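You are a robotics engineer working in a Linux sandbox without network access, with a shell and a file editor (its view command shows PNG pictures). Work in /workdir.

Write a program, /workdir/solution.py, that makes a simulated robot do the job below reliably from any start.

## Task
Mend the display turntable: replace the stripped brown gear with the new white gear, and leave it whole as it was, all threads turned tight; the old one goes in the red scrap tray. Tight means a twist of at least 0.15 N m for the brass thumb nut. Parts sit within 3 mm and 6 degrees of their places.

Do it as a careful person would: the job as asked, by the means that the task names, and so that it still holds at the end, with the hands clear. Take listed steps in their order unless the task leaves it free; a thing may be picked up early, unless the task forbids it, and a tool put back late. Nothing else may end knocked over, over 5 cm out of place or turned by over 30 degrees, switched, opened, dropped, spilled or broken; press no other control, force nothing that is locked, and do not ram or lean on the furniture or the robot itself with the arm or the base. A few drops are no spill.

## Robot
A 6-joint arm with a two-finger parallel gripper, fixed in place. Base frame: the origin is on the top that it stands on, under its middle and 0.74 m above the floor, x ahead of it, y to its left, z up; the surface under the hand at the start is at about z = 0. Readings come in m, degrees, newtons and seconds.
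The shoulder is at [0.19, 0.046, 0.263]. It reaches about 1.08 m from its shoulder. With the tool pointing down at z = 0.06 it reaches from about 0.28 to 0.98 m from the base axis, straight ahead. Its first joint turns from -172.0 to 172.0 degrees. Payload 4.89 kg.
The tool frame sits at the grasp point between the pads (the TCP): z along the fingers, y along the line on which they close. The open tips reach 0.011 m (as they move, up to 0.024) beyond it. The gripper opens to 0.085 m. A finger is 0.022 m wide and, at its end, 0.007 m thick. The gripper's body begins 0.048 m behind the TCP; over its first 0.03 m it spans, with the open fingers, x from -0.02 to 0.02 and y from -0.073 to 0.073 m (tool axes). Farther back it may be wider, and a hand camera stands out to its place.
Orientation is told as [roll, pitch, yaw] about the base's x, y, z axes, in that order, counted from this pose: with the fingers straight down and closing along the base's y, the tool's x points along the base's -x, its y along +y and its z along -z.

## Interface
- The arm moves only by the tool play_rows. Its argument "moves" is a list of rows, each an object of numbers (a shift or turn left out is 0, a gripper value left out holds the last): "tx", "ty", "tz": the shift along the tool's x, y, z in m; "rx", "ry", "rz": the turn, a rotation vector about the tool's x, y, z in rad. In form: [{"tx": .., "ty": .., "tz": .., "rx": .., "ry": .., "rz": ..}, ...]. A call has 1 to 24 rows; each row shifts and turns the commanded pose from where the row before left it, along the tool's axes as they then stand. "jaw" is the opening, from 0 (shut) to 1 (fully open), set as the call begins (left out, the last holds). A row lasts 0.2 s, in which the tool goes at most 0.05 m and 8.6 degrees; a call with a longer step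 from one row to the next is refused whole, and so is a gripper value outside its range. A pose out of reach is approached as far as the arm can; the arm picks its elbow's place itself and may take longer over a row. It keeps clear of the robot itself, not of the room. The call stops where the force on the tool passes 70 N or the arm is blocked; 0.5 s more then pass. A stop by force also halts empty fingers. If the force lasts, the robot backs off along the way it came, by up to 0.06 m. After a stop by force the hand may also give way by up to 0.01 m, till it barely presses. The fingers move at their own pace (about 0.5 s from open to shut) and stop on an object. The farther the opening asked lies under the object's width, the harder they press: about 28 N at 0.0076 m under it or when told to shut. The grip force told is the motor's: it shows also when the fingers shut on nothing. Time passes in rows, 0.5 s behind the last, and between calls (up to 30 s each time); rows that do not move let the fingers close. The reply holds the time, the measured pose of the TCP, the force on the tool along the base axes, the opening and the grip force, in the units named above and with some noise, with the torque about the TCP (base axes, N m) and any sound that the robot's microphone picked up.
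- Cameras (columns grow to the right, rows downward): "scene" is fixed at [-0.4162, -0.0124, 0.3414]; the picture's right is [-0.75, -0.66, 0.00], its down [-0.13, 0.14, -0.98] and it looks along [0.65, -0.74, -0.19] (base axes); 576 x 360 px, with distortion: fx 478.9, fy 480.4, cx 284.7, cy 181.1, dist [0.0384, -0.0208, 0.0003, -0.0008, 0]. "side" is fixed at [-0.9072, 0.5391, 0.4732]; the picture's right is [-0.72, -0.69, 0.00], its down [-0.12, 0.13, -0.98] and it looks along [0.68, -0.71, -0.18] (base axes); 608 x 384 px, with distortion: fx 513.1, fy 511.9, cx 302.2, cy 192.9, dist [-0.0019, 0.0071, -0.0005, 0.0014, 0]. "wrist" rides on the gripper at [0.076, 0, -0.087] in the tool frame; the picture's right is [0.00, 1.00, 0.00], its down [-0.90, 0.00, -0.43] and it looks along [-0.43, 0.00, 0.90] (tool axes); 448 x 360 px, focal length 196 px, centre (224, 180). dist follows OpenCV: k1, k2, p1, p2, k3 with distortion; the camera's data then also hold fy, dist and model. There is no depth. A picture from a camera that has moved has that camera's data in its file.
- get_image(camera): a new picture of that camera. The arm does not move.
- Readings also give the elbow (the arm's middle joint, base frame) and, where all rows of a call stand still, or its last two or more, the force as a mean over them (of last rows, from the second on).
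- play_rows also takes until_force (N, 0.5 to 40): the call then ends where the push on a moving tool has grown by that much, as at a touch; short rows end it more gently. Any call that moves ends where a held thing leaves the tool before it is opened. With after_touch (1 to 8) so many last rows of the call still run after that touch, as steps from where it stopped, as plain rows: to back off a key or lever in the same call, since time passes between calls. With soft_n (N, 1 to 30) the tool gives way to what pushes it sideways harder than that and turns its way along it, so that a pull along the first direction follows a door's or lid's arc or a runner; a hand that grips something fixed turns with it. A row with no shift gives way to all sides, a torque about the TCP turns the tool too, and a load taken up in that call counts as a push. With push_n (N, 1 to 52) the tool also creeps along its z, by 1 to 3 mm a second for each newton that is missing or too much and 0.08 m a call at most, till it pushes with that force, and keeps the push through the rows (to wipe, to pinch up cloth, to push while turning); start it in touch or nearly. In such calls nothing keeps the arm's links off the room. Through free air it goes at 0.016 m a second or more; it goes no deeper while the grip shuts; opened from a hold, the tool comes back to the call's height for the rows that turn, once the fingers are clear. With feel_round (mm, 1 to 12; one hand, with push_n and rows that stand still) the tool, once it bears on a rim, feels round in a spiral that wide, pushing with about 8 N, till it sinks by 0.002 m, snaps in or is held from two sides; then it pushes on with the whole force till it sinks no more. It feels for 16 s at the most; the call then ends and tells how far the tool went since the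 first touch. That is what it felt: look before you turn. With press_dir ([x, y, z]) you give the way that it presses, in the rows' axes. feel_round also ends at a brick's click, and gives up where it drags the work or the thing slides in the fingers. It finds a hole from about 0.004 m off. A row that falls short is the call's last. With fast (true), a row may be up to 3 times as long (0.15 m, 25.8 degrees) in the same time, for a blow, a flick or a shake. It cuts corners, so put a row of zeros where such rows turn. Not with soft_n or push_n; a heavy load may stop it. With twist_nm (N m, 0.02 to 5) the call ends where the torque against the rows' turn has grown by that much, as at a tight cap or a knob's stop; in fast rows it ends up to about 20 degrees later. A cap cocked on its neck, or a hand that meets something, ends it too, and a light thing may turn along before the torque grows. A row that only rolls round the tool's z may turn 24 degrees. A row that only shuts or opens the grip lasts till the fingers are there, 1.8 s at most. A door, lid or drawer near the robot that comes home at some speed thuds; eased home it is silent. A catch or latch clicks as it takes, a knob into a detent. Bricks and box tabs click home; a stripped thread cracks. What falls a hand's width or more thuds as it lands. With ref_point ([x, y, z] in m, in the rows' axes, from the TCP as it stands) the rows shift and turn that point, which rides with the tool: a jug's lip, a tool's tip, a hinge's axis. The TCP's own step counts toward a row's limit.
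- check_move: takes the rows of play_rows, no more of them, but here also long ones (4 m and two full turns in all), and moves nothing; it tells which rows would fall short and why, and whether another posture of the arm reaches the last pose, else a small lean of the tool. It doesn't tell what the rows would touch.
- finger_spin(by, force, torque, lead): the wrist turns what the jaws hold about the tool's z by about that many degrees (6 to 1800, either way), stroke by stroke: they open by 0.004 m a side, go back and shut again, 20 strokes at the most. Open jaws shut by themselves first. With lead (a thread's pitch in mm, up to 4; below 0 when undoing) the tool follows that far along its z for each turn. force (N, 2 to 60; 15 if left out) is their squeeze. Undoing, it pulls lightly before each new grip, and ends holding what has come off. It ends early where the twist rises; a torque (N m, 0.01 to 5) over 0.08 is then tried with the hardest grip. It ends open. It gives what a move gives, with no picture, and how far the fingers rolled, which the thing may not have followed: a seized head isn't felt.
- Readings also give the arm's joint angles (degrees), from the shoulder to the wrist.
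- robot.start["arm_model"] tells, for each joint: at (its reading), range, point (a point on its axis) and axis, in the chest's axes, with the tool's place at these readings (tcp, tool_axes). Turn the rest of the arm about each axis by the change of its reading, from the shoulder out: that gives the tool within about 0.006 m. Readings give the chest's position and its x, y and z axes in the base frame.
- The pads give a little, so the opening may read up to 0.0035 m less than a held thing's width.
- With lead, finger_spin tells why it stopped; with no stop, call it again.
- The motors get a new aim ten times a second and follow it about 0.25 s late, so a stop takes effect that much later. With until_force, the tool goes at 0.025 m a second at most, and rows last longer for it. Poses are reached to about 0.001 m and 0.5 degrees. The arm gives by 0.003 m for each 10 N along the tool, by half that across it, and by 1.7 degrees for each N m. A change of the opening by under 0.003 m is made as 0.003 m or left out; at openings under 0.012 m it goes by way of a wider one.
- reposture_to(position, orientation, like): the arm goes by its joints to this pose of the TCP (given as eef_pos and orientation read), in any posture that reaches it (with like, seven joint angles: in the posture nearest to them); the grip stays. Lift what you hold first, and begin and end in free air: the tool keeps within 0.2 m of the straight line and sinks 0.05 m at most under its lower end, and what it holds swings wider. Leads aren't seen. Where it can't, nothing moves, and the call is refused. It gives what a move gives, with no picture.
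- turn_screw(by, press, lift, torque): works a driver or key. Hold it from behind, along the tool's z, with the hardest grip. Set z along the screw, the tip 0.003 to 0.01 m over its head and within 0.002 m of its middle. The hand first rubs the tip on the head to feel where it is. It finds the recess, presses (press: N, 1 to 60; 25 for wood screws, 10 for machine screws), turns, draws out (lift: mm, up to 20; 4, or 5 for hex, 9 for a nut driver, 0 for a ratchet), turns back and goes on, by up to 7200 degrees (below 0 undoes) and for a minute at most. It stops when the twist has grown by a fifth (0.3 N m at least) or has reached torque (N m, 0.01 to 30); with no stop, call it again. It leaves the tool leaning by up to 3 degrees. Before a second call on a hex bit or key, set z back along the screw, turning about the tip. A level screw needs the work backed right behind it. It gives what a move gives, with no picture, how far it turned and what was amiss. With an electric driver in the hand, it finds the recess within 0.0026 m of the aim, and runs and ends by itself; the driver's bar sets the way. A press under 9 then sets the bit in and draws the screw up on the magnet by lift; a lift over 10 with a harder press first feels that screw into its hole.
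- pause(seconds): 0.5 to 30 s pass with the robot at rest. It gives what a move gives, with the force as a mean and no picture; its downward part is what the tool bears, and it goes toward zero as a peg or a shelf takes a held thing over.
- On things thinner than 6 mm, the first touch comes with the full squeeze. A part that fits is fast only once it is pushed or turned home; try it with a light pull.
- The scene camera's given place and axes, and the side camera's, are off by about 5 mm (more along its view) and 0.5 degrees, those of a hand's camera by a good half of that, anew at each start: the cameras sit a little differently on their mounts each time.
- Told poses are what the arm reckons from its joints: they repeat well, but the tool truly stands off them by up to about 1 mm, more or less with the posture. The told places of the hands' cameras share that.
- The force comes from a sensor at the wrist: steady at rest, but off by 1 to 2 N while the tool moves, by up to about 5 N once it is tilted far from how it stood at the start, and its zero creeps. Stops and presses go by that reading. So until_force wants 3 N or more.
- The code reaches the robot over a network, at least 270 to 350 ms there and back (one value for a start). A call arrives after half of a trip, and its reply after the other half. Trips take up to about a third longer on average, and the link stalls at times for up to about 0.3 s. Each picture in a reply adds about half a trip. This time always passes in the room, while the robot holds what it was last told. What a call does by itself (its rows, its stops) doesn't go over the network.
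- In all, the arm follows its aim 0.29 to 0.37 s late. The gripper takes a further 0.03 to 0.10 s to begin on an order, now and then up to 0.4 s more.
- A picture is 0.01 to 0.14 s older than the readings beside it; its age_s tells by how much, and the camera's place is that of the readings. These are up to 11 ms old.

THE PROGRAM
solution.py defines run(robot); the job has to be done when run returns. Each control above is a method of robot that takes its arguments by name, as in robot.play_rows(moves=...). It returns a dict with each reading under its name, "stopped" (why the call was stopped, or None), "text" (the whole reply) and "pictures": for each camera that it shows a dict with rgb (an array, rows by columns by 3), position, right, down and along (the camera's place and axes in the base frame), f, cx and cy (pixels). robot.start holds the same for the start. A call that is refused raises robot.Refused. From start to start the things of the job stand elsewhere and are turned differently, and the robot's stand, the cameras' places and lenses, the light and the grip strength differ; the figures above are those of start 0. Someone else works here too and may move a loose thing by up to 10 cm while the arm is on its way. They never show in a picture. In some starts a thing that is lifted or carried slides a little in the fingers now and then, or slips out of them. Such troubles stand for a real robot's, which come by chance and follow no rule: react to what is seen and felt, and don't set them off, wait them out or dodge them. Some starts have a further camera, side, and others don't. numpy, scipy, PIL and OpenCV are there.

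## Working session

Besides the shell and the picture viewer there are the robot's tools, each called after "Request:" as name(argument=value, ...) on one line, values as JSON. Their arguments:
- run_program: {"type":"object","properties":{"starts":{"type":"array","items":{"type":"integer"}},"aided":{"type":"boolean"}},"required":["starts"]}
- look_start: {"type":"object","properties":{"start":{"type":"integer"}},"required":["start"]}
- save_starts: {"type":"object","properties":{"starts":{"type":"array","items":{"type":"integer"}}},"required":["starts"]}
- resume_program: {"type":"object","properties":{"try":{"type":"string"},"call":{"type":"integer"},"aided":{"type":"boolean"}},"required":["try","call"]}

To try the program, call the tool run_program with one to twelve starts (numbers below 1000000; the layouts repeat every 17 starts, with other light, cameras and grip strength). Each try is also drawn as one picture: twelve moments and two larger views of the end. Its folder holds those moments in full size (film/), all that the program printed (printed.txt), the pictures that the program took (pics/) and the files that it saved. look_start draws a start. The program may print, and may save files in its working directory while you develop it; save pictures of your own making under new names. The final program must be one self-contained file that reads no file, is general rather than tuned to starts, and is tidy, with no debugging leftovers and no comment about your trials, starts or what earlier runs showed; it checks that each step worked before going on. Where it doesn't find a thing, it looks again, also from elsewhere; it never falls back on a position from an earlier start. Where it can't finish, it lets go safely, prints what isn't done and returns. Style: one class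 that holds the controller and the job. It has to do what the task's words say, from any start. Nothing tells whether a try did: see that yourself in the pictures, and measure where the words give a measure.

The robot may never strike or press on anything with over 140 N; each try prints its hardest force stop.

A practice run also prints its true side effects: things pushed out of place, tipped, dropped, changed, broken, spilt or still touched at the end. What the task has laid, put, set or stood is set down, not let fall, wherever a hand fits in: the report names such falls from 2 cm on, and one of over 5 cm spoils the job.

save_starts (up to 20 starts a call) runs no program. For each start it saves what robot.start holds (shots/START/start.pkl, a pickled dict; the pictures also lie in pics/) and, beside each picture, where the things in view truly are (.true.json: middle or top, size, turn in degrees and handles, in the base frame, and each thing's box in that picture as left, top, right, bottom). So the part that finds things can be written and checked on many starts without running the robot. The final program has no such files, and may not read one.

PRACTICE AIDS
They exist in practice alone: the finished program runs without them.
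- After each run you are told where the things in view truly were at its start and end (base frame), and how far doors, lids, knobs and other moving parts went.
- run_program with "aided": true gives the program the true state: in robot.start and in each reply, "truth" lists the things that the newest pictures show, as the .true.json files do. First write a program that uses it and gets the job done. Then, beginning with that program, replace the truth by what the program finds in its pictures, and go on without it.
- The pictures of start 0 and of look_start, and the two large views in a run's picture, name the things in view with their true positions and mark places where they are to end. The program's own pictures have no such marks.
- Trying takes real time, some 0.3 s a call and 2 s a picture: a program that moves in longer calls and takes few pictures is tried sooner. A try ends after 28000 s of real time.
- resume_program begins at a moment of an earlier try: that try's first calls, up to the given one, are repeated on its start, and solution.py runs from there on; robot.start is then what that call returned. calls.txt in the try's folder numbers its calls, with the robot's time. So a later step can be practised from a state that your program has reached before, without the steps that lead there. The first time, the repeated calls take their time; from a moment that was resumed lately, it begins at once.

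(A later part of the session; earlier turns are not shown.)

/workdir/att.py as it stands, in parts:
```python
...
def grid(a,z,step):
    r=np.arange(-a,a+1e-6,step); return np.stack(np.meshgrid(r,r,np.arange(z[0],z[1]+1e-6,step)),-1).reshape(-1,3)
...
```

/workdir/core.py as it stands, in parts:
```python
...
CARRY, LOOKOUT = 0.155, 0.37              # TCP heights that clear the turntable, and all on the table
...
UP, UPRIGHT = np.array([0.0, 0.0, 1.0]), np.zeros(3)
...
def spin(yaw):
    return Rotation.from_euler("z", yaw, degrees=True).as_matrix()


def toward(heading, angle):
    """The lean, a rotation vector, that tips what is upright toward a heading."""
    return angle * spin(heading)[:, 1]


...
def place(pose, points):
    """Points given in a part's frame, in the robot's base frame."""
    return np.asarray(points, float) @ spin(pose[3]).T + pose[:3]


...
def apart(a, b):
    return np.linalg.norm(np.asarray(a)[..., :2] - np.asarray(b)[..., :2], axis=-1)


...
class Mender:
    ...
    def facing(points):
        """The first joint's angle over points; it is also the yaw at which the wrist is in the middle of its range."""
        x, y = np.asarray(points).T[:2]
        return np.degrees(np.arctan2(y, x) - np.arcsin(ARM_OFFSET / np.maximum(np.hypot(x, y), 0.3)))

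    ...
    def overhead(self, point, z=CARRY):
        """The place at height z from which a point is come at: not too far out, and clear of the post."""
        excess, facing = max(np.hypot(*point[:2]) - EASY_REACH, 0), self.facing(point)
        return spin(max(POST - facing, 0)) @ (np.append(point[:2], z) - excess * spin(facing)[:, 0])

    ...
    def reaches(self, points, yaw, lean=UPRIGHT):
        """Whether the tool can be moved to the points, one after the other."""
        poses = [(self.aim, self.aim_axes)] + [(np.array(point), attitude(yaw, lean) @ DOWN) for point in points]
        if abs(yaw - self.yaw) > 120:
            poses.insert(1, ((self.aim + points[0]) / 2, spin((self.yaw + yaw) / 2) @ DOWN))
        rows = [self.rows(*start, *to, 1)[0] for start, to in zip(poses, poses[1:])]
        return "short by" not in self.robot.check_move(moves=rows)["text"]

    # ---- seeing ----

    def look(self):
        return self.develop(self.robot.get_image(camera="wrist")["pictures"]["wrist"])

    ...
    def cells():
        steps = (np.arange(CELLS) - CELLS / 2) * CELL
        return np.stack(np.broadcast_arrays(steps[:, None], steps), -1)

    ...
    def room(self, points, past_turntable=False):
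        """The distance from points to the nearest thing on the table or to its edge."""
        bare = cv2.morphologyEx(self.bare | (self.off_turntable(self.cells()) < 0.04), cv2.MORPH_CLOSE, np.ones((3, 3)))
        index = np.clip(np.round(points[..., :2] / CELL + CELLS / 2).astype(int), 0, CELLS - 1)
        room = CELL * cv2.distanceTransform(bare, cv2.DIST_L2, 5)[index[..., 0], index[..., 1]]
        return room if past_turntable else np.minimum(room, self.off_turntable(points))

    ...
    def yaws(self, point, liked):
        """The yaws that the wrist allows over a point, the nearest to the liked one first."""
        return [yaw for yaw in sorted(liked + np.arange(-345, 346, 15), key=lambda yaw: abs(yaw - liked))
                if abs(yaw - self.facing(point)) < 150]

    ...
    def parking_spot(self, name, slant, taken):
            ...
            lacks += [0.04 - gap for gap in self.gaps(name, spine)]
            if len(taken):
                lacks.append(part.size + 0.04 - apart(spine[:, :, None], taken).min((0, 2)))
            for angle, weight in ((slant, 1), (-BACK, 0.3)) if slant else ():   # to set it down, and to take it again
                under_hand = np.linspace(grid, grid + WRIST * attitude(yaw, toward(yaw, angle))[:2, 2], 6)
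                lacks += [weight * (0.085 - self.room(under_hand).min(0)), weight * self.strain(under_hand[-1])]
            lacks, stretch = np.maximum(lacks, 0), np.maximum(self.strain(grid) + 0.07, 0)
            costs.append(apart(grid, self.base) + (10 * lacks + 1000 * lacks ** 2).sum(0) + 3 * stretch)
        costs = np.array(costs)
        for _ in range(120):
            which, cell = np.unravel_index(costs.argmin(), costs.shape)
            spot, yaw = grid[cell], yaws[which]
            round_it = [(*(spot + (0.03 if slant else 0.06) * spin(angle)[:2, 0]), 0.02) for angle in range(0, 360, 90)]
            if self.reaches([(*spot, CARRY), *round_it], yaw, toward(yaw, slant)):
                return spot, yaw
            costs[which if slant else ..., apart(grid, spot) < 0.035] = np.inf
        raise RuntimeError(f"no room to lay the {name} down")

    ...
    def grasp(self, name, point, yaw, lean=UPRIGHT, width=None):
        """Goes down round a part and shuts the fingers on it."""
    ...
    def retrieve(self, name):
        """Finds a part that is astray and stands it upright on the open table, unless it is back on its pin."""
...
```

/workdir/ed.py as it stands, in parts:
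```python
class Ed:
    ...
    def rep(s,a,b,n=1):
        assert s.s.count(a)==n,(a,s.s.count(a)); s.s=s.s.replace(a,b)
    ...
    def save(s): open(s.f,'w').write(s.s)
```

```bash
cd /workdir && sed -n 830,1218p core.py
```

```text
        scene = self.robot.start["pictures"]["scene"]
        middle = scene["position"] + np.array(scene["along"]) * (0.15 - scene["position"][2]) / scene["along"][2]
        middle = middle[:2] * min(1, 0.65 / np.linalg.norm(middle[:2]))
        self.mount, self.gain = np.zeros(6), None
        self.jaws(0)
        self.level(LOOKOUT, must=False)
        self.travel(middle, self.yaw, LOOKOUT, must=False)
        for view in self.lookouts(middle):
            if (guess := self.recognise_whole_turntable(view)) is not None:
                break
        else:
            raise RuntimeError("the turntable was not found")
        self.base, views = guess, [self.lookout(guess, turn) for turn in (90, 0, -90)]
        close = []
        self.jaws(0.085)
        for z, turn, ahead in ((0.25, -90, 0.03), (0.145, -90, 0.01), (0.145, 0, 0.05), (0.145, 90, 0.03)):
            yaw = self.facing(guess) + turn
            self.move((*place((*self.base[:3], yaw), (ahead, 0, 0))[:2], z), yaw)
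            close.append(self.look())
            self.base, share = self.fit(self.solids("turntable"), self.base, views[-1:] + close, calibrate=True)
            if share < 0.65:
                raise RuntimeError("the views of the turntable do not agree")
        for name in ("scrap tray", "white gear"):
            for view in views:
                if (pose := self.recognise(view, name)) is not None:
                    self.loose[name] = pose

    # ---- handling parts ----

    def astray(self, name, pose):
        """Notes that a part is neither held nor known to be in its seat, and where it last was."""
        self.held, self.loose[name] = None, pose
        self.fitted = [other for other in self.fitted if other != name]

    def in_hand(self):
        """The pose of the held part."""
        grip, yaw = PARTS[self.held].grip, self.reply["orientation"][2]
        return np.append(self.pos - spin(yaw) @ (grip[0], 0, grip[1]), yaw)

    def seat(self, name):
        """The pose of a part in its seat."""
        x, z = PARTS[name].seat
        return np.append(place(self.base, (x, 0, z)), self.unwrap(self.base[3], self.base))

    def over_seat(self, name):
        """The TCP's place with a part held in its seat, and the yaw for that."""
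        seat, (x, z) = self.seat(name), PARTS[name].grip
        return place(seat, (x, 0, z)), seat[3]

    def hover(self, name):
        """Goes over a part's seat and measures the turntable's pose from there."""
        for _ in range(3):
            self.travel(*self.over_seat(name))
            pose, share = self.fit(self.solids("turntable"), self.base, [self.past_held(self.look())])
            if share < 0.6:
                self.base = self.refind_turntable()
                continue
            moved, self.base = apart(pose, self.base), pose
            if moved < 0.003:
                return
        raise RuntimeError("the turntable could not be measured")

    def refind_turntable(self):
        """The pose of the turntable after it was shifted."""
        for view in map(self.past_held, self.lookouts(self.base)):
            starts = [self.base] + [np.array([*spot[:3], self.base[3] + turn])
                                    for spot, _ in self.spots(view, "turntable") for turn in (-12, 0, 12)]
            pose, share = self.fit_turntable(starts, view)
            if share > 0.65:
                return pose
        raise RuntimeError("the turntable was not found")

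    def grasp(self, name, point, yaw, lean=UPRIGHT, width=None):
        """Goes down round a part and shuts the fingers on it."""
        width = width or PARTS[name].width
        self.move(self.overhead(point, self.aim[2]), yaw, lean, jaw=(width + 0.012) / 0.085)
        blocked = self.move(point + 0.02 * UP, step=0.005, until_force=8)
        if blocked or self.feel(point[2], 5, 0.004):
            if self.pos[2] > point[2] + (0.003 if name == "bridge" else 0.007):   # the bridge is thin
                raise RuntimeError(f"the fingers met something over the {name}")
            self.level(self.aim[2] + 0.0015)
        if self.jaws(0) or abs(self.opening - width) > 0.0035:
            raise RuntimeError(f"the fingers missed the {name}")

    def let_go(self):
        self.held = None
        self.jaws(self.opening + 0.012)

    def pick_up(self, name):
        """Finds a loose part and lifts it."""
        part = PARTS[name]
        self.jaws(part.width + 0.012)

        def yaw_over(pose):
            if name == "bridge":
                return self.unwrap(pose[3], pose)
            return self.roomy_yaw(name, place(pose, (0, 0, part.grip[1])), self.unwrap(self.base[3], pose))

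        pose = self.find(name, CARRY, yaw_over)
        for _ in range(3):
            guess, yaw = pose, yaw_over(pose)
            pose = self.inspect(name, guess, CARRY if name == "bridge" else 0.1, yaw)
            if pose is None or apart(pose, guess) < 0.01:
                break
        if pose is None:
            raise RuntimeError(f"the {name} is not where it was")
        self.loose[name] = pose
        self.grasp(name, place(pose, (part.grip[0], 0, part.grip[1])), yaw_over(pose) if name == "bridge" else yaw)
        self.held = name
        self.rise()

    def lay_down(self, spot, yaw, lean, floor=0.0):
        """Sets the held part down gently with its middle on a spot."""
        name, grip = self.held, PARTS[self.held].grip
        point = place((*spot[:2], floor, yaw), (grip[0], 0, grip[1]))
        blocked = self.move(point + 0.035 * UP, yaw, lean, step=0.005, until_force=10)
        if blocked or not self.feel(floor + 0.012, step=0.003) or self.pos[2] > point[2] + 0.016:
            self.bare[apart(self.cells(), spot) < 0.03] = 0
            raise RuntimeError(f"no bare ground under the {name}")
        self.loose[name] = np.array([*spot[:2], floor, yaw])
        self.let_go()
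        self.level(self.aim[2] + 0.04, must=False)

    def park(self, slant=0, site=None):
        spot, yaw = site or self.free_spot(self.held, slant)
        self.travel(spot, yaw, lean=toward(yaw, slant))
        self.lay_down(spot, yaw, self.lean)

    def find_tray(self):
        return self.find("scrap tray", 0.22, lambda pose: self.facing(pose) + 90)

    def scrap(self):
        """Sets the held gear down in the scrap tray; a far tray is come at from its near side, leaning if need be."""
        tray = self.find_tray()[:3]
        heading = self.facing(tray)
        yaw, outward = self.roomy_yaw(self.held, tray + 0.04 * UP, heading + 90), spin(heading)[:, 0]
        self.travel(self.overhead(tray), yaw)
        for shift, angle in ((0, 0), (0.015, 0), *[(0.022, angle) for angle in range(0, 36, 7)]):
            spot, lean = tray - (shift + 0.03 * np.sin(np.radians(angle))) * outward, toward(heading, -angle)
            if self.reaches([spot + 0.09 * UP, spot + 0.025 * UP], yaw, lean):
                self.lay_down(spot, yaw, lean, TRAY_FLOOR)
                self.move(self.overhead(tray), lean=UPRIGHT)
                return
        raise RuntimeError("the scrap tray is out of reach")

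    def put_away(self, slant=0, site=None):
        return self.scrap() if self.held == "brown gear" else self.park(slant, site)

    def grips(self, name, foot, axes):
        """The ways to take a part as it lies: TCP, yaw, lean, width, and the slant that best sets it upright."""
        part, liked, solid = PARTS[name], self.seat(name)[3], belly(name)
        tilt, heading = np.degrees([np.arccos(np.clip(axes[2, 2], -1, 1)), np.arctan2(axes[1, 2], axes[0, 2])])
        if tilt < 35:
            lengthwise = self.unwrap(np.degrees(np.arctan2(axes[1, 0], axes[0, 0])), foot)
            yaws, shifts = (self.yaws(foot, liked), [0]) if part.blob.r else ([lengthwise], (0, -0.03, 0.03))
            for yaw, shift in product(yaws, shifts):
                yield foot + axes @ (part.grip[0] + shift, 0, part.grip[1]), yaw, toward(heading, tilt), part.width, 0
        if part.size < SMALL and not 5 < tilt < 35:
            z, facing = (solid.z0 + solid.z1) / 2, self.facing(foot)
            across = facing + np.clip(wrap(heading + 180 - facing), -166, 166)
            yaws = [across] if 5 < tilt < 165 else self.yaws(foot, liked)
            for back, yaw in product((BACK, 15, 0), yaws):
                slant, lean = min(SLANT, tilt - back), toward(yaw, -back)
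                # The pads take the part so that their corners clear the table before and after the turn.
                rises = [z * np.cos(np.radians(t)) - lowest(name, attitude(0, toward(0, t)))
                         for t in (tilt, tilt - back - slant)]
                cos, sin = np.cos(np.radians([-back, slant])), np.sin(np.radians([-back, slant]))
                spare = rises - 0.011 * np.abs(sin) + (-0.0015, 0.001)
                deep, aside = np.linalg.lstsq(np.c_[cos, sin], spare, rcond=0.1)[0]
                point = foot + z * axes[:, 2] + attitude(yaw, lean) @ DOWN @ (-aside, 0, deep - tip(2 * solid.r))
                yield point, yaw, lean, 2 * solid.r, slant

    def seize(self, name, foot, axes):
        """Grasps a fallen part; gives the slant of the tool at which to set it down."""
        def cost(grip):
            repeats = sum(apart(grip[0], point) < 0.006 and abs(wrap(2 * (grip[1] - yaw))) < 50
                          for point, yaw in self.tried)
            gain = np.linalg.norm(grip[2]) * np.sign(grip[4]) / 1000   # leaning helps with a part that has to turn
            return round((self.crowding(name, *grip[:4]) + 0.1 * repeats - gain) / 0.01)

        for point, yaw, lean, width, slant in sorted(self.grips(name, foot, axes), key=cost):
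            if self.reaches([*np.linspace(self.overhead(point), point + 0.02 * UP, 4), point], yaw, lean):
                self.tried.append((point, yaw))
                self.travel(self.overhead(point), yaw, lean=lean)
                self.grasp(name, point, yaw, lean, width)
                self.held = name
                if self.feel(point[2] + 0.03, 10, 0.005):
                    raise RuntimeError(f"the {name} is caught")
                self.tried = []
                return slant
        raise RuntimeError(f"the {name} lies out of reach")

    def retrieve(self, name):
        """Finds a part that is astray and stands it upright on the open table, unless it is back on its pin."""
        part = PARTS[name]
        for _ in range(6):
            foot, axes = self.trace(name)
            pose = np.append(foot, np.degrees(np.arctan2(axes[1, 0], axes[0, 0])))
            self.loose[name], upright = pose, axes[2, 2] > 0.99
            if upright and apart(foot, self.seat(name)) < 0.004:
                del self.loose[name]
                return self.fitted.append(name)
            gaps = self.gaps(name, place(pose, np.outer(part.spine, (1, 0, 0))))
            clear = self.room(foot) > part.size + 0.02 and min(gaps, default=1) > 0.005
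            if upright and clear and foot[2] < 0.003 and name != "brown gear":
                pose[2] = 0
                if self.reaches(np.linspace(self.overhead(foot), foot + 0.025 * UP, 5), self.facing(foot)):
                    return
            self.put_away(self.seize(name, foot, axes))
            if name == "brown gear":
                return
        raise RuntimeError(f"the {name} does not come to stand upright and clear")

    def offer(self, name, depth):
        """Lowers the held part on to its pins until its bottom is at most depth over its seat."""
        part = PARTS[name]
        self.hover(name)
        point, yaw = self.over_seat(name)
        self.move((*point[:2], CARRY), yaw)
        if self.feel(min(CARRY - 0.005, part.entry + part.grip[1] + 0.012), 6, 0.005):
            raise RuntimeError(f"the {name} met something over its pins")
        for _ in range(3):
            self.feel(point[2] - 0.002)
            if self.pos[2] < point[2] + depth:
                return point[2]
            self.play([{}] * 2, push_n=8, feel_round=3)
            self.take_measured_as_aim()
            self.level(self.aim[2] + 0.001)
        raise RuntimeError(f"the {name} does not go on")

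    def press_home(self, name, firmly):
        """Presses on a fitted part with the finger tips, which also tells whether it is down in its seat."""
        (opening, face), seat = PARTS[name].face, PARTS[name].seat[1]
        self.level(max(self.aim[2], seat + face + tip(opening) + 0.012))
        self.jaws(opening)
        home = seat + face + tip(self.opening)
        self.move((*self.over_seat(name)[0][:2], self.aim[2]))
        touched = self.feel(home - 0.006, 5)
        if touched and firmly:
            self.feel(home - 0.03, 40, 0.0015)
        if not touched or self.pos[2] > home + 0.0015:
            raise RuntimeError(f"the {name} is not down in its seat")
        self.level(CARRY)

    # ---- the thumb nuts ----

    def roll(self, centre, by, rate, opening, **how):
        """Sets the jaws, and then turns the tool about its axis at a centre; gives whether the twist stopped it."""
        axes = spin(self.yaw) @ DOWN
        count = int(np.ceil(abs(by) / rate))
        rows = [{}, {}] + self.rows(self.aim, self.aim_axes, centre, axes, 1)
        stopped = self.play(rows + [{"rz": float(-np.radians(by) / count)}] * count, jaw=opening / 0.085, **how)
        self.aim, self.aim_axes, self.yaw = centre, spin(self.yaw + by) @ DOWN, self.yaw + by
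        if stopped:
            self.take_measured_as_aim()
            if "torque" not in stopped:
                raise RuntimeError(f"the hand was stopped at the nut: {stopped}")
        return bool(stopped)

    @staticmethod
    def stroke(name):
        """Half the angle of a stroke; the bridge's tab stands close to the far nut."""
        return 30 if name == "far nut" else 60

    def unscrew(self, name, point, yaw):
        """Undoes a nut stroke by stroke, until a light pull lifts it."""
        half, width = self.stroke(name), PARTS[name].width
        for turns in np.arange(1, 9 * 180 / half) * half / 180:
            self.roll(point + turns * PITCH * UP, yaw + half - self.yaw, 15, 0)
            if not self.feel(self.pos[2] + 0.01, 5):
                return
            self.roll(point + turns * PITCH * UP, yaw - half - self.yaw, 20, width + 0.01)
        raise RuntimeError(f"the {name} does not come off")

    def screw_tight(self, name, point, yaw):
        """Runs a nut down stroke by stroke; once it is snug, turns it in small steps until it bears the twist."""
        half, width = self.stroke(name), PARTS[name].width
        top, turned, snug = self.pos[2] - 0.0005, 0.0, False
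        while turned < 9 * 360:
            centre = np.array([*point[:2], max(top - PITCH * (turned + half) / 360, point[2])])
            start, slack = self.yaw, self.reply["moment"][2]
            if not snug:
                snug = self.roll(centre, yaw - half - start, 8, 0, twist_nm=0.08)
            else:
                while snug and self.yaw > yaw - half:
                    self.roll(centre, -4, 2, 0)
                    twist = self.reply["moment"][2] - slack
                    if twist >= TIGHT:
                        print(f"The {name} bears a twist of {twist:.2f} N m.")
                        return
                    snug = twist > 0.05 or start - self.yaw < 30
            turned += start - self.yaw
            self.roll(centre, yaw + half - self.yaw, 20, width + 0.01)
        raise RuntimeError(f"the {name} does not get tight")

    # ---- the job ----

    def take_off(self, name):
        if name not in self.fitted:
            return
        part = PARTS[name]
        site = self.free_spot(name) if part.size >= SMALL else None   # in the hand it would hide the spot
        self.hover(name)
        point, yaw = self.over_seat(name)
        try:
            self.grasp(name, point, yaw)
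        except RuntimeError:
            self.astray(name, self.seat(name))
            raise
        if "nut" in name:
            self.unscrew(name, point, yaw)
        self.held = name
        clear = part.entry + part.grip[1] + 0.006
        if all(self.feel(clear, force, 0.003) for force in ((15, 20, 28) if name == "cap" else (8,))):
            raise RuntimeError(f"the {name} is stuck")
        if self.reply["wrist_force"][2] < -8:
            self.level(point[2], step=0.002)
            raise RuntimeError(f"the turntable came up with the {name}")
        self.fitted.remove(name)
        self.level(CARRY)
        self.put_away(site=site)

    def put_on(self, name):
        self.take_off(name)
        self.pick_up(name)
        seat = self.offer(name, 0.012 if name == "white gear" else 0.009 if "nut" in name else 0.006)
        if name == "white gear":
            for turn in (3, 6, 9, 12, -3, -6, -9, -12):
                if self.pos[2] < seat + 0.004:
                    break
                self.move(self.aim + 0.0015 * UP, self.over_seat(name)[1] + turn, trust=0)
                self.feel(seat - 0.002)
        elif "nut" not in name:
            self.feel(seat - 0.02, 25 if name == "cap" else 8, 0.001)
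        firmly = name == "cap" and "snap" not in self.reply["text"]
        self.held = None
        del self.loose[name]
        self.fitted.append(name)
        if "nut" in name:
            self.screw_tight(name, *self.over_seat(name))
        self.let_go()
        self.press_home(name, firmly)

    def check_scrap(self, name):
        """Makes sure that the tray stands round the place where the old gear was set down."""
        if apart(self.find_tray(), self.loose[name]) > 0.05:
            raise RuntimeError(f"the {name} is not in the scrap tray")

    def clear_hand(self):
        """Lets go of what is fast, lays down what is loose, and rises."""
        if not self.held or self.held in self.fitted:
            self.let_go()
        if self.aim[2] < CARRY - 0.01 and self.feel(CARRY, 12, 0.005, lean=UPRIGHT, must=False):
            self.let_go()
            self.feel(CARRY, 20, 0.005, must=False)
        if self.held:
            self.park()

    def attempt(self, step, *names):
        """Does a step. After a mishap it sets things straight and tries again; gives whether it got done."""
        for tries in range(5):
            try:
                if tries:
                    self.clear_hand()
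                    for name in filter(self.loose.__contains__, names):
                        self.retrieve(name)
                step(*names)
                return True
            except (RuntimeError, self.robot.Refused) as trouble:
                print(f"Trouble: {trouble}.")
        return False

    def run(self):
        steps = [("find the turntable", self.survey)]
        steps += [(f"take the {name} off", self.take_off, name) for name in self.fitted[::-1]]
        steps += [(f"put the {name} on", self.put_on, name) for name in ["white gear"] + self.fitted[1:]]
        steps += [("see that the brown gear is in the scrap tray", self.check_scrap, "brown gear")]
        while steps and self.attempt(*steps[0][1:]):
            steps.pop(0)
        self.attempt(self.withdraw)
        print("Not done: " + "; ".join(step[0] for step in steps) + "." if steps else "The turntable is mended.")

    def withdraw(self):
        self.clear_hand()
        self.level(0.25, must=False)


def run(robot):
    Mender(robot).run()
```

```bash
cd /workdir && cat park2.py && cat dev.py && cat mk.sh && cat ed.py && cat tr.sh && ls && ls -d */ | head -30
```

```text
import json,glob,sys,importlib.util,numpy as np,cv2,time
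def load(p):
    s=importlib.util.spec_from_file_location('c',p); m=importlib.util.module_from_spec(s); s.loader.exec_module(m); return m
mods=[load('tmp/core_old.py'),load('core.py')]; N=mods[1]; M=N.Mender.__new__(N.Mender)
seen=set(); ims={}
for d in sorted(glob.glob('runs/02[0146]_start*'))[::-1]:
    n0=int(d.split('start')[1])
    if n0%17 in seen: continue
    try: L=json.load(open(d+'/log.json')); e=[l for l in L if 'hover' in l['tag']][0]
    except Exception: continue
    seen.add(n0%17); row=[]
    for c in mods:
        m=c.Mender.__new__(c.Mender); m.bare=np.uint8(cv2.imread(d+'/bare.png',0)>0); m.base=np.array(e['base']); m.fitted=[]
        m.loose={k:np.array(v) for k,v in e['loose'].items()}
        n=[0]
        def reaches(pts,yaw,lean=np.zeros(3)):
            n[0]+=1
            w=[np.array(p[:2])+0.3*c.attitude(yaw,lean)[:2,2] for p in pts]
            return all(c.Mender.facing(p)>-108.5-max(0,np.hypot(*p[:2])-0.45)*36 and 0.31<np.hypot(*p[:2])<0.93 for p in w)
        m.reaches=reaches; out=[]
        for name in ['cap','platter','near nut','far nut','bridge']:
            n[0]=0; t=time.time()
            s,y=m.parking_spot(name,0,[]); p=np.array([*s,0,y]); P=c.PARTS
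            g=min(min(c.apart(c.place(p,(x,0,0)),c.place(q,(y_,0,0))) for x in P[name].spine for y_ in P[o].spine)-P[name].size-P[o].size for o,q in m.loose.items()) if m.loose else 1
            r=min(m.room(c.place(p,(x,0,0))) for x in P[name].spine)-P[name].size
            m.loose[name]=p; out.append((g,r,n[0],np.hypot(*s),c.Mender.facing(s),m.room(s)))
        o=np.array(out); n[0]=0; t=time.time()
        try:
            s,y=m.parking_spot('far nut',55,[]); u=np.linspace(s,s+0.25*c.spin(y)[:2,0],12)
            fl='flip n%3d tt %3.0f room %3.0f gap %3.0f t%.1f'%(n[0],1000*m.off_turntable(u).min(),1000*m.room(u,True).min(),1000*min(m.gaps('far nut',s[None])),time.time()-t)
        except RuntimeError: fl='flip none'
        row.append('gap %3.0f rm %3.0f/%3.0f n %2d r %.2f f %4.0f %s'%(o[:,0].min()*1000,o[:,1].min()*1000,o[:,5].min()*1000,o[:,2].max(),o[:,3].max(),o[:,4].min(),fl))
    im=np.dstack([m.bare*200]*3).astype(np.uint8).copy(); px=lambda p:(int(p[1]/0.005+260),int(p[0]/0.005+260))
    cells=m.cells(); st=m.strain(cells.reshape(-1,2)).reshape(520,520); im[(st>0)]=im[st>0]//2+np.array([0,0,60],np.uint8); im[m.off_turntable(cells)<0]=(255,128,0)
    for k,p in m.loose.items():
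        for x in P[k].spine: cv2.circle(im,px(c.place(p,(x,0,0))),int(P[k].size/0.005),(0,160,0) if 'tray' not in k else (0,0,255),-1)
    cv2.line(im,px(s),px(u[-1]),(255,0,255),2); a,b=px(m.base); im=cv2.copyMakeBorder(im,100,100,100,100,0)[b:b+200,a:a+200].copy()
    cv2.putText(im,str(n0%17),(3,15),0,0.5,(0,255,255),1); ims[n0%17]=cv2.resize(im,(300,300))
    print('%2d'%(n0%17),' || '.join(row))

L=[ims[k] for k in sorted(ims)]+[np.zeros((300,300,3),np.uint8)]*(20-len(ims))
cv2.imwrite('tmp/m.png',np.vstack([np.hstack(L[i:i+5]) for i in range(0,20,5)]))


# ======== dev wrapper ========
import json, traceback, inspect as _insp
class Dev(Mender):
    def __init__(s, robot):
        s.looks=[]; s.truth=[]; s.f=open('trace.txt','w'); s.depth=0; s.ncall=0
        super().__init__(robot)
    def say(s,*a):
        print('%7.1f'%s.reply['t'],' '*s.depth,*a,file=s.f,flush=True)
    def look(s):
        rep=s.robot.get_image(camera='wrist'); pic=rep['pictures']['wrist']; s.truth=rep.get('truth',[])
        tag='/'.join(f.function for f in _insp.stack()[1:5] if f.function not in('w','run'))
        s.looks.append(dict(tag=tag,t=s.reply['t'],p=s.reply['eef_pos'],o=s.reply['orientation'],w=s.opening,j=s.reply['joint angles'],truth=s.truth,held=s.held,fitted=list(s.fitted),step=getattr(s,'step',None),note=getattr(s,'note',None),
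            mount=s.mount.tolist(),gain=None if s.gain is None else s.gain.tolist(),base=None if s.base is None else s.base.tolist(),loose={k:v.tolist() for k,v in s.loose.items()},
            cam={k:(np.asarray(v).tolist()) for k,v in pic.items() if k!='rgb'}))
        s.say('look #%d'%(len(s.looks)-1),tag)
        if s.held:
            ts=[t for t in s.truth if s.held.split()[-1] in t['name'] and (s.held.split()[0] in t['name'] or 'gear' not in s.held) and 'centre' in t]
            if ts:
                t=min(ts,key=lambda t:np.linalg.norm(np.array(t['centre'])-s.pos)); h=s.in_hand()
                d=spin(h[3]).T@(np.array([*t['centre'][:2],t['foot_top_z'][0]])-h[:3]); s.say('   TRUE in hand',(d*1000).round(1),'tilt',t['tilt'],'yaw',round(wrap(t['yaw']-h[3])))
        return s.develop(pic)
    def play(s,rows,**how):
        try: return super().play(rows,**how)
        finally:
            r=s.reply; extra=[l for l in r['text'].split('\n') if l.split(':')[0] not in('t','eef_pos','orientation','wrist_force','moment','opening','grasp_force','joint angles','elbow','chest position','chest axes','truth','stopped') and not l.startswith(('joints allow','mean force'))]
            s.say('.',len(rows),{k:round(v,3) for k,v in how.items()},*r['eef_pos'],'|',*r['orientation'],'F',*r['wrist_force'],'Mz',r['moment'][2],'op',r['opening'],(r['stopped'] or '')[:200 if 'feel_round' in how else 60],str(extra)[:300] if extra else '')
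    def fit(s,solids,pose,views,*a,**k):
        p,q=super().fit(solids,pose,views,*a,**k)
        s.say('fit',len(solids),(p*[1000,1000,1000,1]).round(1),'d',((p-pose)*[1000,1000,1000,1]).round(1),'q %.2f'%q,(s.mount*[1000,1000,1000,57,57,57]).round(2) if k.get('calibrate') else '')
        return p,q
    def make_out(s,name,views,guess,*a):
        q,f,R=super().make_out(name,views,guess,*a)
        if f is None: s.say('make_out nothing'); return q,f,R
        tilt=np.degrees(np.arccos(R[2,2].clip(-1,1)))
        ts=[(t['centre'],t['tilt']) for t in s.truth if name.split()[-1] in t['name'] and 'centre' in t and apart(t['centre'],f)<0.04]
        s.say('make_out',name,len(guess),guess[0].round(3),a,'q %.2f'%q,f.round(4),'tilt %.0f'%tilt,'TRUE',ts)
        print('[%s q%.2f z%.0f tilt%.0f true%s]'%(name,q,f[2]*1000,tilt,[t[1] for t in ts]),end=' ')
        return q,f,R
def _wrap(name):
    def w(s,*a,**k):
        if name in('take_off','put_on') and s.depth==0: s.step=name+' '+a[0]
        s.say('>',name,*[x if isinstance(x,(str,bool)) else np.round(x,4) for x in a if isinstance(x,(str,np.ndarray,float,int))]); s.depth+=1
        try:
            r=getattr(Mender,name)(s,*a,**k)
            if r is not None and not isinstance(r,dict): s.say('=',[ (np.round(p,3),round(q,2)) for p,q in r] if name=='spots' else str([np.round(x,3).tolist() for x in r]) if isinstance(r,tuple) else np.round(r,4))
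            return r
        except RuntimeError as e:
            if not getattr(e,'told',0): e.told=1; s.say('!!!',e); print('t=%.0f'%s.reply['t'],getattr(s,'step',''),end=' ')
            raise
        finally: s.depth-=1
    setattr(Dev,name,w)
for _n in 'survey take_off put_on hover grasp pick_up lay_down parking_spot offer unscrew screw_tight find recognise recognise_whole_turntable spots scrap press_home refind_turntable free_spot clear_hand trace seize retrieve check_scrap'.split():
    if hasattr(Mender,_n): _wrap(_n)
def run(robot):
    m=Dev(robot)
    try: m.run(); print('finished t=%.0f'%m.reply['t'])
    except RuntimeError as e: print('ENDED',e)
    except Exception: print(traceback.format_exc()[-400:])
    finally:
        json.dump(m.looks,open('log.json','w')); cv2.imwrite('bare.png',m.bare*255)
#!/bin/sh
cd /workdir; cat core.py dev.py > solution.py; python3 -c "import ast;ast.parse(open('solution.py').read())"
class Ed:
    def __init__(s,f='core.py'): s.f=f; s.s=open(f).read()
    def rep(s,a,b,n=1):
        assert s.s.count(a)==n,(a,s.s.count(a)); s.s=s.s.replace(a,b)
    def method(s,name,text):
        """replace a whole method (with decorator)"""
        import re
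        m=re.search(r'^(    @staticmethod\n)?    def %s\(.*?(?=^    @|^    def |^    # ----|^\ndef |\Z)'%name,s.s,re.S|re.M)
        assert m,name
        s.s=s.s[:m.start()]+(text.strip('\n')+'\n\n' if text.strip() else '')+s.s[m.end():]
    def save(s): open(s.f,'w').write(s.s)
#!/bin/sh
# tr.sh run t0 t1 [width]
awk -v a=$2 -v b=$3 '$1>=a && $1<=b' runs/$(echo $1 | sed 's/s/_start/')/trace.txt | grep -v "> spots\|> check_hold" | sed "s/array//g; s/  */ /g; s/\[[\"']stopped.*//; s/the force on the tool changed.*/TOUCH/; s/until_force/uf/; s/'//g" | cut -c1-${4:-130}
__pycache__
ana.py
att.py
att2.py
att3.py
att4.py
body.py
bundle.py
clut.py
core.py
data.py
dev.py
drops.py
e40.py
e41.py
e42.py
ed.py
exp1.py
exp2.py
exp3.py
exp4.py
exp5.py
exp6.py
exp7.py
lib.py
mk.sh
mont.py
park2.py
park_test.py
pics
rect.py
rp.py
runs
shots
solution.py
start0
t1.py
t10.py
t11.py
t12.py
t13.py
t14.py
t15.py
t16.py
t17.py
t18.py
t19.py
t2.py
t20.py
t21.py
t22.py
t23.py
t24.py
t25.py
t26.py
t27.py
t28.py
t29.py
t3.py
t30.py
t31.py
t32.py
t33.py
t34.py
t4.py
t5.py
t6.py
t7.py
t8.py
t9.py
td.py
tmp
tr.sh
tv.py
zoom.py
__pycache__/
pics/
runs/
shots/
start0/
tmp/
```

```bash
cd /workdir && cp core.py tmp/core_old.py && cat > tmp/e50.py <<'EOF'
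import sys; sys.path.insert(0,'/workdir')
from ed import Ed
e=Ed()
e.rep('''        return "short by" not in self.robot.check_move(moves=rows)["text"]
''','''        return "short by" not in self.robot.check_move(moves=rows)["text"]

    def reaches_down(self, point, yaw, lean=UPRIGHT):
        """Whether the tool can come down to a point on the way that it takes for a grasp."""
        return self.reaches([*np.linspace(self.overhead(point), point + 0.02 * UP, 8), point], yaw, lean)
''')
e.rep('''        costs = np.array(costs)
        for _ in range(120):
            which, cell = np.unravel_index(costs.argmin(), costs.shape)
            spot, yaw = grid[cell], yaws[which]
            round_it = [(*(spot + (0.03 if slant else 0.06) * spin(angle)[:2, 0]), 0.02) for angle in range(0, 360, 90)]
            if self.reaches([(*spot, CARRY), *round_it], yaw, toward(yaw, slant)):
                return spot, yaw
            costs[which if slant else ..., apart(grid, spot) < 0.035] = np.inf
''','''        costs, ring = np.array(costs), np.array([spin(angle)[:, 0] for angle in range(0, 360, 90)])
        for _ in range(120):
            which, cell = np.unravel_index(costs.argmin(), costs.shape)
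            spot, yaw = grid[cell], yaws[which]
            over, low, near = (*spot, CARRY), (*spot, 0.02), apart(grid, spot) < 0.035
            if not self.reaches([over, *(low + 0.06 * ring)], yaw):
                costs[:, near] = np.inf
            elif slant and not self.reaches([over, *(low + 0.03 * ring)], yaw, toward(yaw, slant)):
                costs[which, near] = np.inf
            else:
                return spot, yaw
''')
e.rep('''            if self.reaches([*np.linspace(self.overhead(point), point + 0.02 * UP, 4), point], yaw, lean):
''','''            if self.reaches_down(point, yaw, lean):
''')
e.rep('''    def retrieve(self, name):
        """Finds a part that is astray and stands it upright on the open table, unless it is back on its pin."""
''','''    def retrieve(self, name, elsewhere):
        """Finds a part that is astray and stands it upright on the open table, unless it is back on its pin.

        If asked, it is moved elsewhere even where it seems to stand well.
        """
''')
e.rep('''            gaps = self.gaps(name, place(pose, np.outer(part.spine, (1, 0, 0))))
            clear = self.room(foot) > part.size + 0.02 and min(gaps, default=1) > 0.005
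            if upright and clear and foot[2] < 0.003 and name != "brown gear":
                pose[2] = 0
                if self.reaches(np.linspace(self.overhead(foot), foot + 0.025 * UP, 5), self.facing(foot)):
                    return
''','''            if elsewhere:
                self.bare[apart(self.cells(), foot) < 0.03], elsewhere = 0, False
            gaps = self.gaps(name, place(pose, np.outer(part.spine, (1, 0, 0))))
            clear = self.room(foot) > part.size + 0.02 and min(gaps, default=1) > 0.005
            if upright and clear and foot[2] < 0.003 and name != "brown gear":
                pose[2] = 0
                if self.reaches_down(place(pose, (part.grip[0], 0, part.grip[1])), self.facing(foot)):
                    return
''')
e.rep('''        for tries in range(5):''','''        for tries in range(8):''')
e.rep('''                        self.retrieve(name)
''','''                        self.retrieve(name, elsewhere=tries in (4, 6))
''')
e.rep('''            for turn in (3, 6, 9, 12, -3, -6, -9, -12):''','''            for turn in (3, 6, 9, 12, -3, -6, -9, -12, -7.5, -4.5, -1.5, 1.5, 4.5, 7.5):''')
e.save()
EOF
python3 tmp/e50.py && python3 park2.py; sed -n 1,400p runs/038_start85/printed.txt; awk 'NR>0' runs/038_start85/calls.txt | wc -l; cat t34.py
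```

```text
13 gap  41 rm  38/103 n  1 r 0.77 f  -15 flip n  1 tt  81 room 110 gap 133 t0.9 || gap  41 rm  38/103 n  1 r 0.77 f  -15 flip n  2 tt  81 room 110 gap 133 t0.9
12 gap  41 rm  42/100 n  1 r 0.78 f  -98 flip n  1 tt 110 room  75 gap  41 t0.8 || gap  41 rm  42/100 n  1 r 0.78 f  -98 flip n  2 tt 110 room  75 gap  41 t0.8
11 gap  37 rm  64/102 n  2 r 0.76 f -102 flip n  1 tt 171 room  85 gap  36 t0.9 || gap  37 rm  64/102 n  2 r 0.76 f -102 flip n  2 tt 171 room  85 gap  36 t0.8
10 gap  38 rm  38/101 n  1 r 0.83 f -100 flip n  1 tt 116 room  80 gap  73 t0.9 || gap  38 rm  38/101 n  1 r 0.83 f -100 flip n  2 tt 116 room  80 gap  73 t0.9
 9 gap  39 rm  42/ 95 n  2 r 0.76 f -104 flip n  1 tt 156 room 129 gap  38 t0.8 || gap  39 rm  42/ 95 n  2 r 0.76 f -104 flip n  2 tt 156 room 129 gap  38 t0.9
 8 gap  38 rm  44/102 n  1 r 0.78 f  -98 flip n  1 tt  91 room  85 gap  50 t0.8 || gap  38 rm  44/102 n  1 r 0.78 f  -98 flip n  2 tt  91 room  85 gap  50 t0.9
 7 gap  44 rm  45/ 93 n  1 r 0.82 f -100 flip n  1 tt  98 room 130 gap 105 t0.8 || gap  44 rm  45/ 93 n  1 r 0.82 f -100 flip n  2 tt  98 room 130 gap 105 t0.8
 6 gap  39 rm  30/ 78 n 25 r 0.79 f -103 flip n  1 tt  82 room 155 gap  64 t0.8 || gap  39 rm  30/ 78 n 25 r 0.79 f -103 flip n  2 tt  82 room 155 gap  64 t1.0
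 5 gap  30 rm  49/ 95 n 23 r 0.72 f -107 flip n  1 tt 159 room  83 gap  31 t0.9 || gap  30 rm  49/ 95 n 23 r 0.72 f -107 flip n  2 tt 159 room  83 gap  31 t0.9
 4 gap  43 rm  42/101 n  1 r 0.82 f  -17 flip n  1 tt 132 room  80 gap 130 t1.3 || gap  43 rm  42/101 n  1 r 0.82 f  -17 flip n  2 tt 132 room  80 gap 130 t0.9
 3 gap  35 rm  25/ 94 n  6 r 0.79 f -101 flip n  1 tt  87 room  90 gap 108 t0.8 || gap  35 rm  25/ 94 n  6 r 0.79 f -101 flip n  8 tt  78 room  77 gap  -4 t0.8
 2 gap  38 rm  41/101 n  1 r 0.79 f -104 flip n  1 tt 154 room 102 gap  43 t0.8 || gap  38 rm  41/101 n  1 r 0.79 f -104 flip n  2 tt 154 room 102 gap  43 t0.8
 1 gap  39 rm  46/103 n  2 r 0.75 f -104 flip n  1 tt 145 room 115 gap  67 t0.8 || gap  39 rm  46/103 n  2 r 0.75 f -104 flip n  2 tt 145 room 115 gap  67 t0.9
 0 gap  16 rm  44/100 n 33 r 0.85 f -100 flip n  1 tt  77 room  80 gap  94 t1.0 || gap  16 rm  44/100 n 33 r 0.85 f -100 flip n  2 tt  77 room  80 gap  94 t1.0
16 gap  43 rm  53/101 n  1 r 0.77 f  -98 flip n  1 tt 119 room 137 gap  37 t0.9 || gap  43 rm  53/101 n  1 r 0.77 f  -98 flip n  4 tt  99 room  99 gap  41 t0.8
15 gap  43 rm  42/ 95 n  1 r 0.82 f -103 flip n  1 tt  94 room 115 gap  28 t1.0 || gap  43 rm  42/ 95 n  1 r 0.82 f -103 flip n  8 tt  61 room  49 gap  89 t0.9
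14 gap  39 rm  44/ 86 n  3 r 0.79 f -105 flip n  1 tt 101 room 125 gap 103 t0.9 || gap  39 rm  44/ 86 n  3 r 0.79 f -105 flip n  2 tt 101 room 125 gap 103 t0.7
Trouble: the white gear is not down in its seat.
Trouble: the fingers missed the white gear.
Trouble: the arm did not get to [ 0.018 -0.508  0.054]: it fell short.
Trouble: the arm did not get to [ 0.018 -0.509  0.054]: it fell short.
Trouble: the arm did not get to [ 0.018 -0.508  0.054]: it fell short.
Not done: put the white gear on; put the bridge on; put the far nut on; put the near nut on; put the platter on; put the cap on; see that the brown gear is in the scrap tray.
479
import glob,re,collections,numpy as np
from core import *
res=collections.defaultdict(list); turns=[]
for f in sorted(glob.glob('runs/02[0146]_start*/trace.txt')):
    L=open(f).read().split('\n')
    for i,l in enumerate(L):
        m=re.search(r'> press_home (.*?) (True|False)',l) or re.search(r'> press_home ([a-z ]+)$',l)
        if m:
            name=m[1].strip()
            for k in L[i+1:i+7]:
                if "'until_force': 5" in k:
                    t=k.split('}')[1].split(); z=float(t[2]); op=float(t[t.index('op')+1]); p=PARTS[name]
                    res[name].append(1000*(z-(p.seat[1]+p.face[1]+tip(op)))); break
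            if name=='white gear':
                j=max(n for n in range(i) if '> offer white gear' in L[n])
                zs=[(float(k.split('}')[1].split()[2]),float(k.split('|')[1].split()[2])) for k in L[j:i] if "'until_force': 4" in k]
                turns.append(' '.join('%.1f'%(1000*(z-0.0625)) for z,y in zs))
for k,v in res.items(): print(k,len(v),np.percentile(v,[0,10,50,90,100]).round(1))
print(' | '.join(turns))
```

```bash
cd /workdir && cat > tmp/e51.py <<'EOF'
import sys; sys.path.insert(0,'/workdir')
from ed import Ed
e=Ed()
e.rep('''            over, low, near = (*spot, CARRY), (*spot, 0.02), apart(grid, spot) < 0.035
            if not self.reaches([over, *(low + 0.06 * ring)], yaw):
                costs[:, near] = np.inf
            elif slant and not self.reaches([over, *(low + 0.03 * ring)], yaw, toward(yaw, slant)):
                costs[which, near] = np.inf
''','''            round_it = [(*spot, CARRY), (*spot, 0.06), *((*spot, 0.02) + (0.03 if slant else 0.06) * ring)]
            if not self.reaches(round_it, yaw):
                costs[:, apart(grid, spot) < 0.035] = np.inf
            elif slant and not self.reaches(round_it, yaw, toward(yaw, slant)):
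                costs[which, apart(grid, spot) < 0.035] = np.inf
''')
e.save()
EOF
python3 tmp/e51.py && python3 park2.py | cut -d'|' -f3; python3 t34.py; ./mk.sh
```

```text
 gap  41 rm  38/103 n  1 r 0.77 f  -15 flip n  2 tt  81 room 110 gap 133 t0.8
 gap  41 rm  42/100 n  1 r 0.78 f  -98 flip n  2 tt 110 room  75 gap  41 t0.8
 gap  37 rm  64/102 n  2 r 0.76 f -102 flip n  2 tt 171 room  85 gap  36 t0.9
 gap  38 rm  38/101 n  1 r 0.83 f -100 flip n  2 tt 116 room  80 gap  73 t0.9
 gap  39 rm  42/ 95 n  2 r 0.76 f -104 flip n  2 tt 156 room 129 gap  38 t0.9
 gap  38 rm  44/102 n  1 r 0.78 f  -98 flip n  2 tt  91 room  85 gap  50 t0.9
 gap  44 rm  45/ 93 n  1 r 0.82 f -100 flip n  2 tt  98 room 130 gap 105 t0.8
 gap  39 rm  30/ 78 n 25 r 0.79 f -103 flip n  2 tt  82 room 155 gap  64 t0.8
 gap  30 rm  49/ 95 n 23 r 0.72 f -107 flip n  2 tt 159 room  83 gap  31 t0.9
 gap  43 rm  42/101 n  1 r 0.82 f  -17 flip n  2 tt 132 room  80 gap 130 t0.7
 gap  35 rm  25/ 94 n  6 r 0.79 f -101 flip n  2 tt  87 room  90 gap 108 t0.8
 gap  38 rm  41/101 n  1 r 0.79 f -104 flip n  2 tt 154 room 102 gap  43 t0.8
 gap  39 rm  46/103 n  2 r 0.75 f -104 flip n  2 tt 145 room 115 gap  67 t0.7
 gap  16 rm  44/100 n 33 r 0.85 f -100 flip n  2 tt  77 room  80 gap  94 t0.8
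 gap  43 rm  53/101 n  1 r 0.77 f  -98 flip n  2 tt 119 room 137 gap  37 t0.8
 gap  43 rm  42/ 95 n  1 r 0.82 f -103 flip n  2 tt  94 room 115 gap  28 t0.7
 gap  39 rm  44/ 86 n  3 r 0.79 f -105 flip n  2 tt 101 room 125 gap 103 t0.8
white gear 30 [-0.5 -0.5 -0.1  0.2  0.6]
bridge 30 [-1.6 -1.5 -1.2 -0.9 -0.4]
far nut 30 [-1.8 -1.5 -1.1 -0.8 -0.2]
near nut 29 [-1.5 -1.5 -1.1 -0.8 -0.3]
platter 29 [-1.1 -1.1 -0.8 -0.5  0. ]
cap 28 [-1.4 -1.3 -0.8  0.3  0.6]
26.9 -0.4 | 25.9 0.4 | 24.2 -0.7 | 24.3 -0.6 | 26.2 6.9 8.5 8.1 5.4 0.6 | 8.2 6.4 0.2 | 26.0 0.4 | 5.3 -0.7 | 19.0 0.3 | 25.4 0.4 | 24.4 6.6 7.6 7.2 -0.1 | 8.4 6.7 0.6 | 25.0 0.0 | 26.4 -0.1 | 25.0 16.0 5.3 6.4 6.9 6.8 -0.7 | -0.4 | 27.3 0.4 | 26.5 5.8 6.3 7.5 8.2 6.9 8.4 7.6 5.7 0.7 | 25.2 0.3 | 25.1 7.9 6.4 0.2 | 0.4 | 5.8 6.1 7.0 8.0 8.4 0.8 | 25.4 0.2 | 24.1 7.2 7.2 6.9 6.7 7.4 7.8 8.8 6.6 8.5 | 25.0 0.2 | 24.4 -0.6 | 26.6 5.9 6.9 7.2 5.0 -0.9 | 25.3 6.2 0.3 | 25.9 6.4 7.8 7.5 4.6 0.0 | 26.1 -0.2
```

Request:
run_program(starts=[85,83], aided=true)

```text
start 85: the program ran to its end; ended at 1367 s after 610 calls; force stops 0; side effects: none; picture: runs/039_start85/film.png
truly, at the start (base frame, m): turntable base middle [0.161, -0.61, 0.054], turned -121.0 degrees; large blue gear middle [0.17, -0.596, 0.053], turned -121.0 degrees; new white gear middle [0.285, -0.42, 0.014], turned -150.0 degrees; red gear bridge middle [0.161, -0.61, 0.061], turned -121.0 degrees; turntable platter middle [0.17, -0.596, 0.087], turned -121.0 degrees; brass thumb nut middle [0.2, -0.546, 0.066], turned -121.0 degrees; brass thumb nut middle [0.123, -0.673, 0.066], turned -121.0 degrees; white spindle cap middle [0.17, -0.596, 0.106], turned -121.0 degrees; stripped brown gear middle [0.145, -0.64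, 0.039], turned -121.0 degrees; red scrap tray top [0.311, -0.934, 0.004], turned -76.0 degrees; blue spares tray middle [0.31, -0.39, 0.006], turned -66.0 degrees; turntable leaflet middle [0.545, -0.662, 0.133], turned -85.0 degrees; blue t-shirt middle [0.287, -0.092, 0.046], its own corners (two of the hem, then the upper outer ends) [[0.293, -0.065, 0.046], [0.195, -0.104, 0.001], [0.272, -0.066, 0.001], [0.353, -0.207, 0.001]], the middle of its top edge [0.277, -0.123, 0.008], 12% lying open
truly, at the end (base frame, m): turntable base middle [0.163, -0.608, 0.054], turned -122.0 degrees; large blue gear middle [0.171, -0.595, 0.053], turned -121.0 degrees; new white gear middle [0.144, -0.638, 0.039], turned -64.0 degrees; red gear bridge middle [0.163, -0.608, 0.061], turned -122.0 degrees; turntable platter middle [0.171, -0.595, 0.087], turned -121.0 degrees; brass thumb nut middle [0.201, -0.545, 0.066], turned -133.0 degrees; brass thumb nut middle [0.124, -0.671, 0.066], turned -128.0 degrees; white spindle cap middle [0.171, -0.595, 0.106], turned -122.0 degrees; stripped brown gear middle [0.308, -0.908, 0.014], turned 22.0 degrees; red scrap tray top [0.311, -0.934, 0.004], turned -76.0 degrees; red scrap tray middle [0.311, -0.934, 0.011], turned -76.0 degrees; turntable leaflet middle [0.545, -0.662, 0.133], turned -85.0 degrees; yellow duster middle [0.243, -1.176, 0.016], its own corners [[0.289, -1.143, 0.001], [0.353, -1.229, 0.001], [0.149, -1.136, 0.005], [0.131, -1.103, 0.011]], 24% lying open
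The far nut bears a twist of 0.24 N m.
t=1026 put_on near nut Trouble: the fingers missed the near nut.
[near nut q0.23 z2 tilt0 true[0]] The near nut bears a twist of 0.24 N m.
The turntable is mended.
finished t=1367

start 83: the program ran to its end; ended at 1386 s after 602 calls; force stops 0; side effects: none; picture: runs/039_start83/film.png
truly, at the start (base frame, m): turntable base middle [0.209, -0.512, 0.054], turned -30.0 degrees; large blue gear middle [0.195, -0.504, 0.053], turned -30.0 degrees; new white gear middle [0.333, -0.217, 0.014], turned 133.0 degrees; red gear bridge middle [0.209, -0.512, 0.061], turned -30.0 degrees; turntable platter middle [0.195, -0.504, 0.087], turned -30.0 degrees; brass thumb nut middle [0.145, -0.474, 0.066], turned -30.0 degrees; brass thumb nut middle [0.273, -0.549, 0.066], turned -30.0 degrees; white spindle cap middle [0.195, -0.504, 0.106], turned -30.0 degrees; stripped brown gear middle [0.239, -0.528, 0.039], turned -30.0 degrees; red scrap tray top [0.27, -0.72, 0.004], turned -94.0 degrees; turntable leaflet middle [0.537, -0.527, 0.133], turned -80.0 degrees; red scrap tray middle [0.27, -0.72, 0.011], turned -94.0 degrees
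truly, at the end (base frame, m): turntable base middle [0.212, -0.507, 0.054], turned -31.0 degrees; large blue gear middle [0.198, -0.499, 0.053], turned -31.0 degrees; new white gear middle [0.241, -0.525, 0.039], turned 27.0 degrees; red gear bridge middle [0.212, -0.508, 0.061], turned -31.0 degrees; turntable platter middle [0.198, -0.499, 0.087], turned -31.0 degrees; brass thumb nut middle [0.148, -0.469, 0.066], turned -101.0 degrees; brass thumb nut middle [0.275, -0.545, 0.066], turned -42.0 degrees; white spindle cap middle [0.198, -0.499, 0.106], turned -31.0 degrees; stripped brown gear middle [0.27, -0.718, 0.014], turned 6.0 degrees; red scrap tray top [0.27, -0.72, 0.004], turned -94.0 degrees; red scrap tray middle [0.27, -0.72, 0.011], turned -94.0 degrees; turntable leaflet middle [0.537, -0.527, 0.133], turned -80.0 degrees; yellow duster middle [0.243, -1.026, 0.016], its own corners [[0.288, -0.993, 0.001], [0.353, -1.08, 0.001], [0.149, -0.986, 0.005], [0.131, -0.953, 0.011]], 24% lying open
The far nut bears a twist of 0.22 N m.
t=1023 put_on near nut Trouble: the fingers missed the near nut.
[near nut q0.28 z2 tilt0 true[0]] The near nut bears a twist of 0.25 N m.
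The turntable is mended.
finished t=1386
```

```bash
cd /workdir && diff tmp/core_038.py core.py; grep -n "offer white gear" runs/039_start85/trace.txt runs/039_start83/trace.txt; ls runs | tail -5
```

```text
334a335,338
>     def reaches_down(self, point, yaw, lean=UPRIGHT):
>         """Whether the tool can come down to a point on the way that it takes for a grasp."""
>         return self.reaches([*np.linspace(self.overhead(point), point + 0.02 * UP, 8), point], yaw, lean)
> 
716c720
<         costs = np.array(costs)
---
>         costs, ring = np.array(costs), np.array([spin(angle)[:, 0] for angle in range(0, 360, 90)])
720,721c724,729
<             round_it = [(*(spot + (0.03 if slant else 0.06) * spin(angle)[:2, 0]), 0.02) for angle in range(0, 360, 90)]
<             if self.reaches([(*spot, CARRY), *round_it], yaw, toward(yaw, slant)):
---
>             round_it = [(*spot, CARRY), (*spot, 0.06), *((*spot, 0.02) + (0.03 if slant else 0.06) * ring)]
>             if not self.reaches(round_it, yaw):
>                 costs[:, apart(grid, spot) < 0.035] = np.inf
>             elif slant and not self.reaches(round_it, yaw, toward(yaw, slant)):
>                 costs[which, apart(grid, spot) < 0.035] = np.inf
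>             else:
723d730
<             costs[which if slant else ..., apart(grid, spot) < 0.035] = np.inf
1011c1018
<             if self.reaches([*np.linspace(self.overhead(point), point + 0.02 * UP, 4), point], yaw, lean):
---
>             if self.reaches_down(point, yaw, lean):
1022,1023c1029,1033
<     def retrieve(self, name):
<         """Finds a part that is astray and stands it upright on the open table, unless it is back on its pin."""
---
>     def retrieve(self, name, elsewhere):
>         """Finds a part that is astray and stands it upright on the open table, unless it is back on its pin.
> 
>         If asked, it is moved elsewhere even where it seems to stand well.
>         """
1031a1042,1043
>             if elsewhere:
>                 self.bare[apart(self.cells(), foot) < 0.03], elsewhere = 0, False
1036c1048
<                 if self.reaches(np.linspace(self.overhead(foot), foot + 0.025 * UP, 5), self.facing(foot)):
---
>                 if self.reaches_down(place(pose, (part.grip[0], 0, part.grip[1])), self.facing(foot)):
1157c1169
<             for turn in (3, 6, 9, 12, -3, -6, -9, -12):
---
>             for turn in (3, 6, 9, 12, -3, -6, -9, -12, -7.5, -4.5, -1.5, 1.5, 4.5, 7.5):
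1190c1202
<         for tries in range(5):
---
>         for tries in range(8):
1195c1207
<                         self.retrieve(name)
---
>                         self.retrieve(name, elsewhere=tries in (4, 6))
runs/039_start85/trace.txt:433:  658.3   > offer white gear 0.012
runs/039_start83/trace.txt:427:  631.9   > offer white gear 0.012
038_start86
038_start87
038_start88
039_start83
039_start85
```

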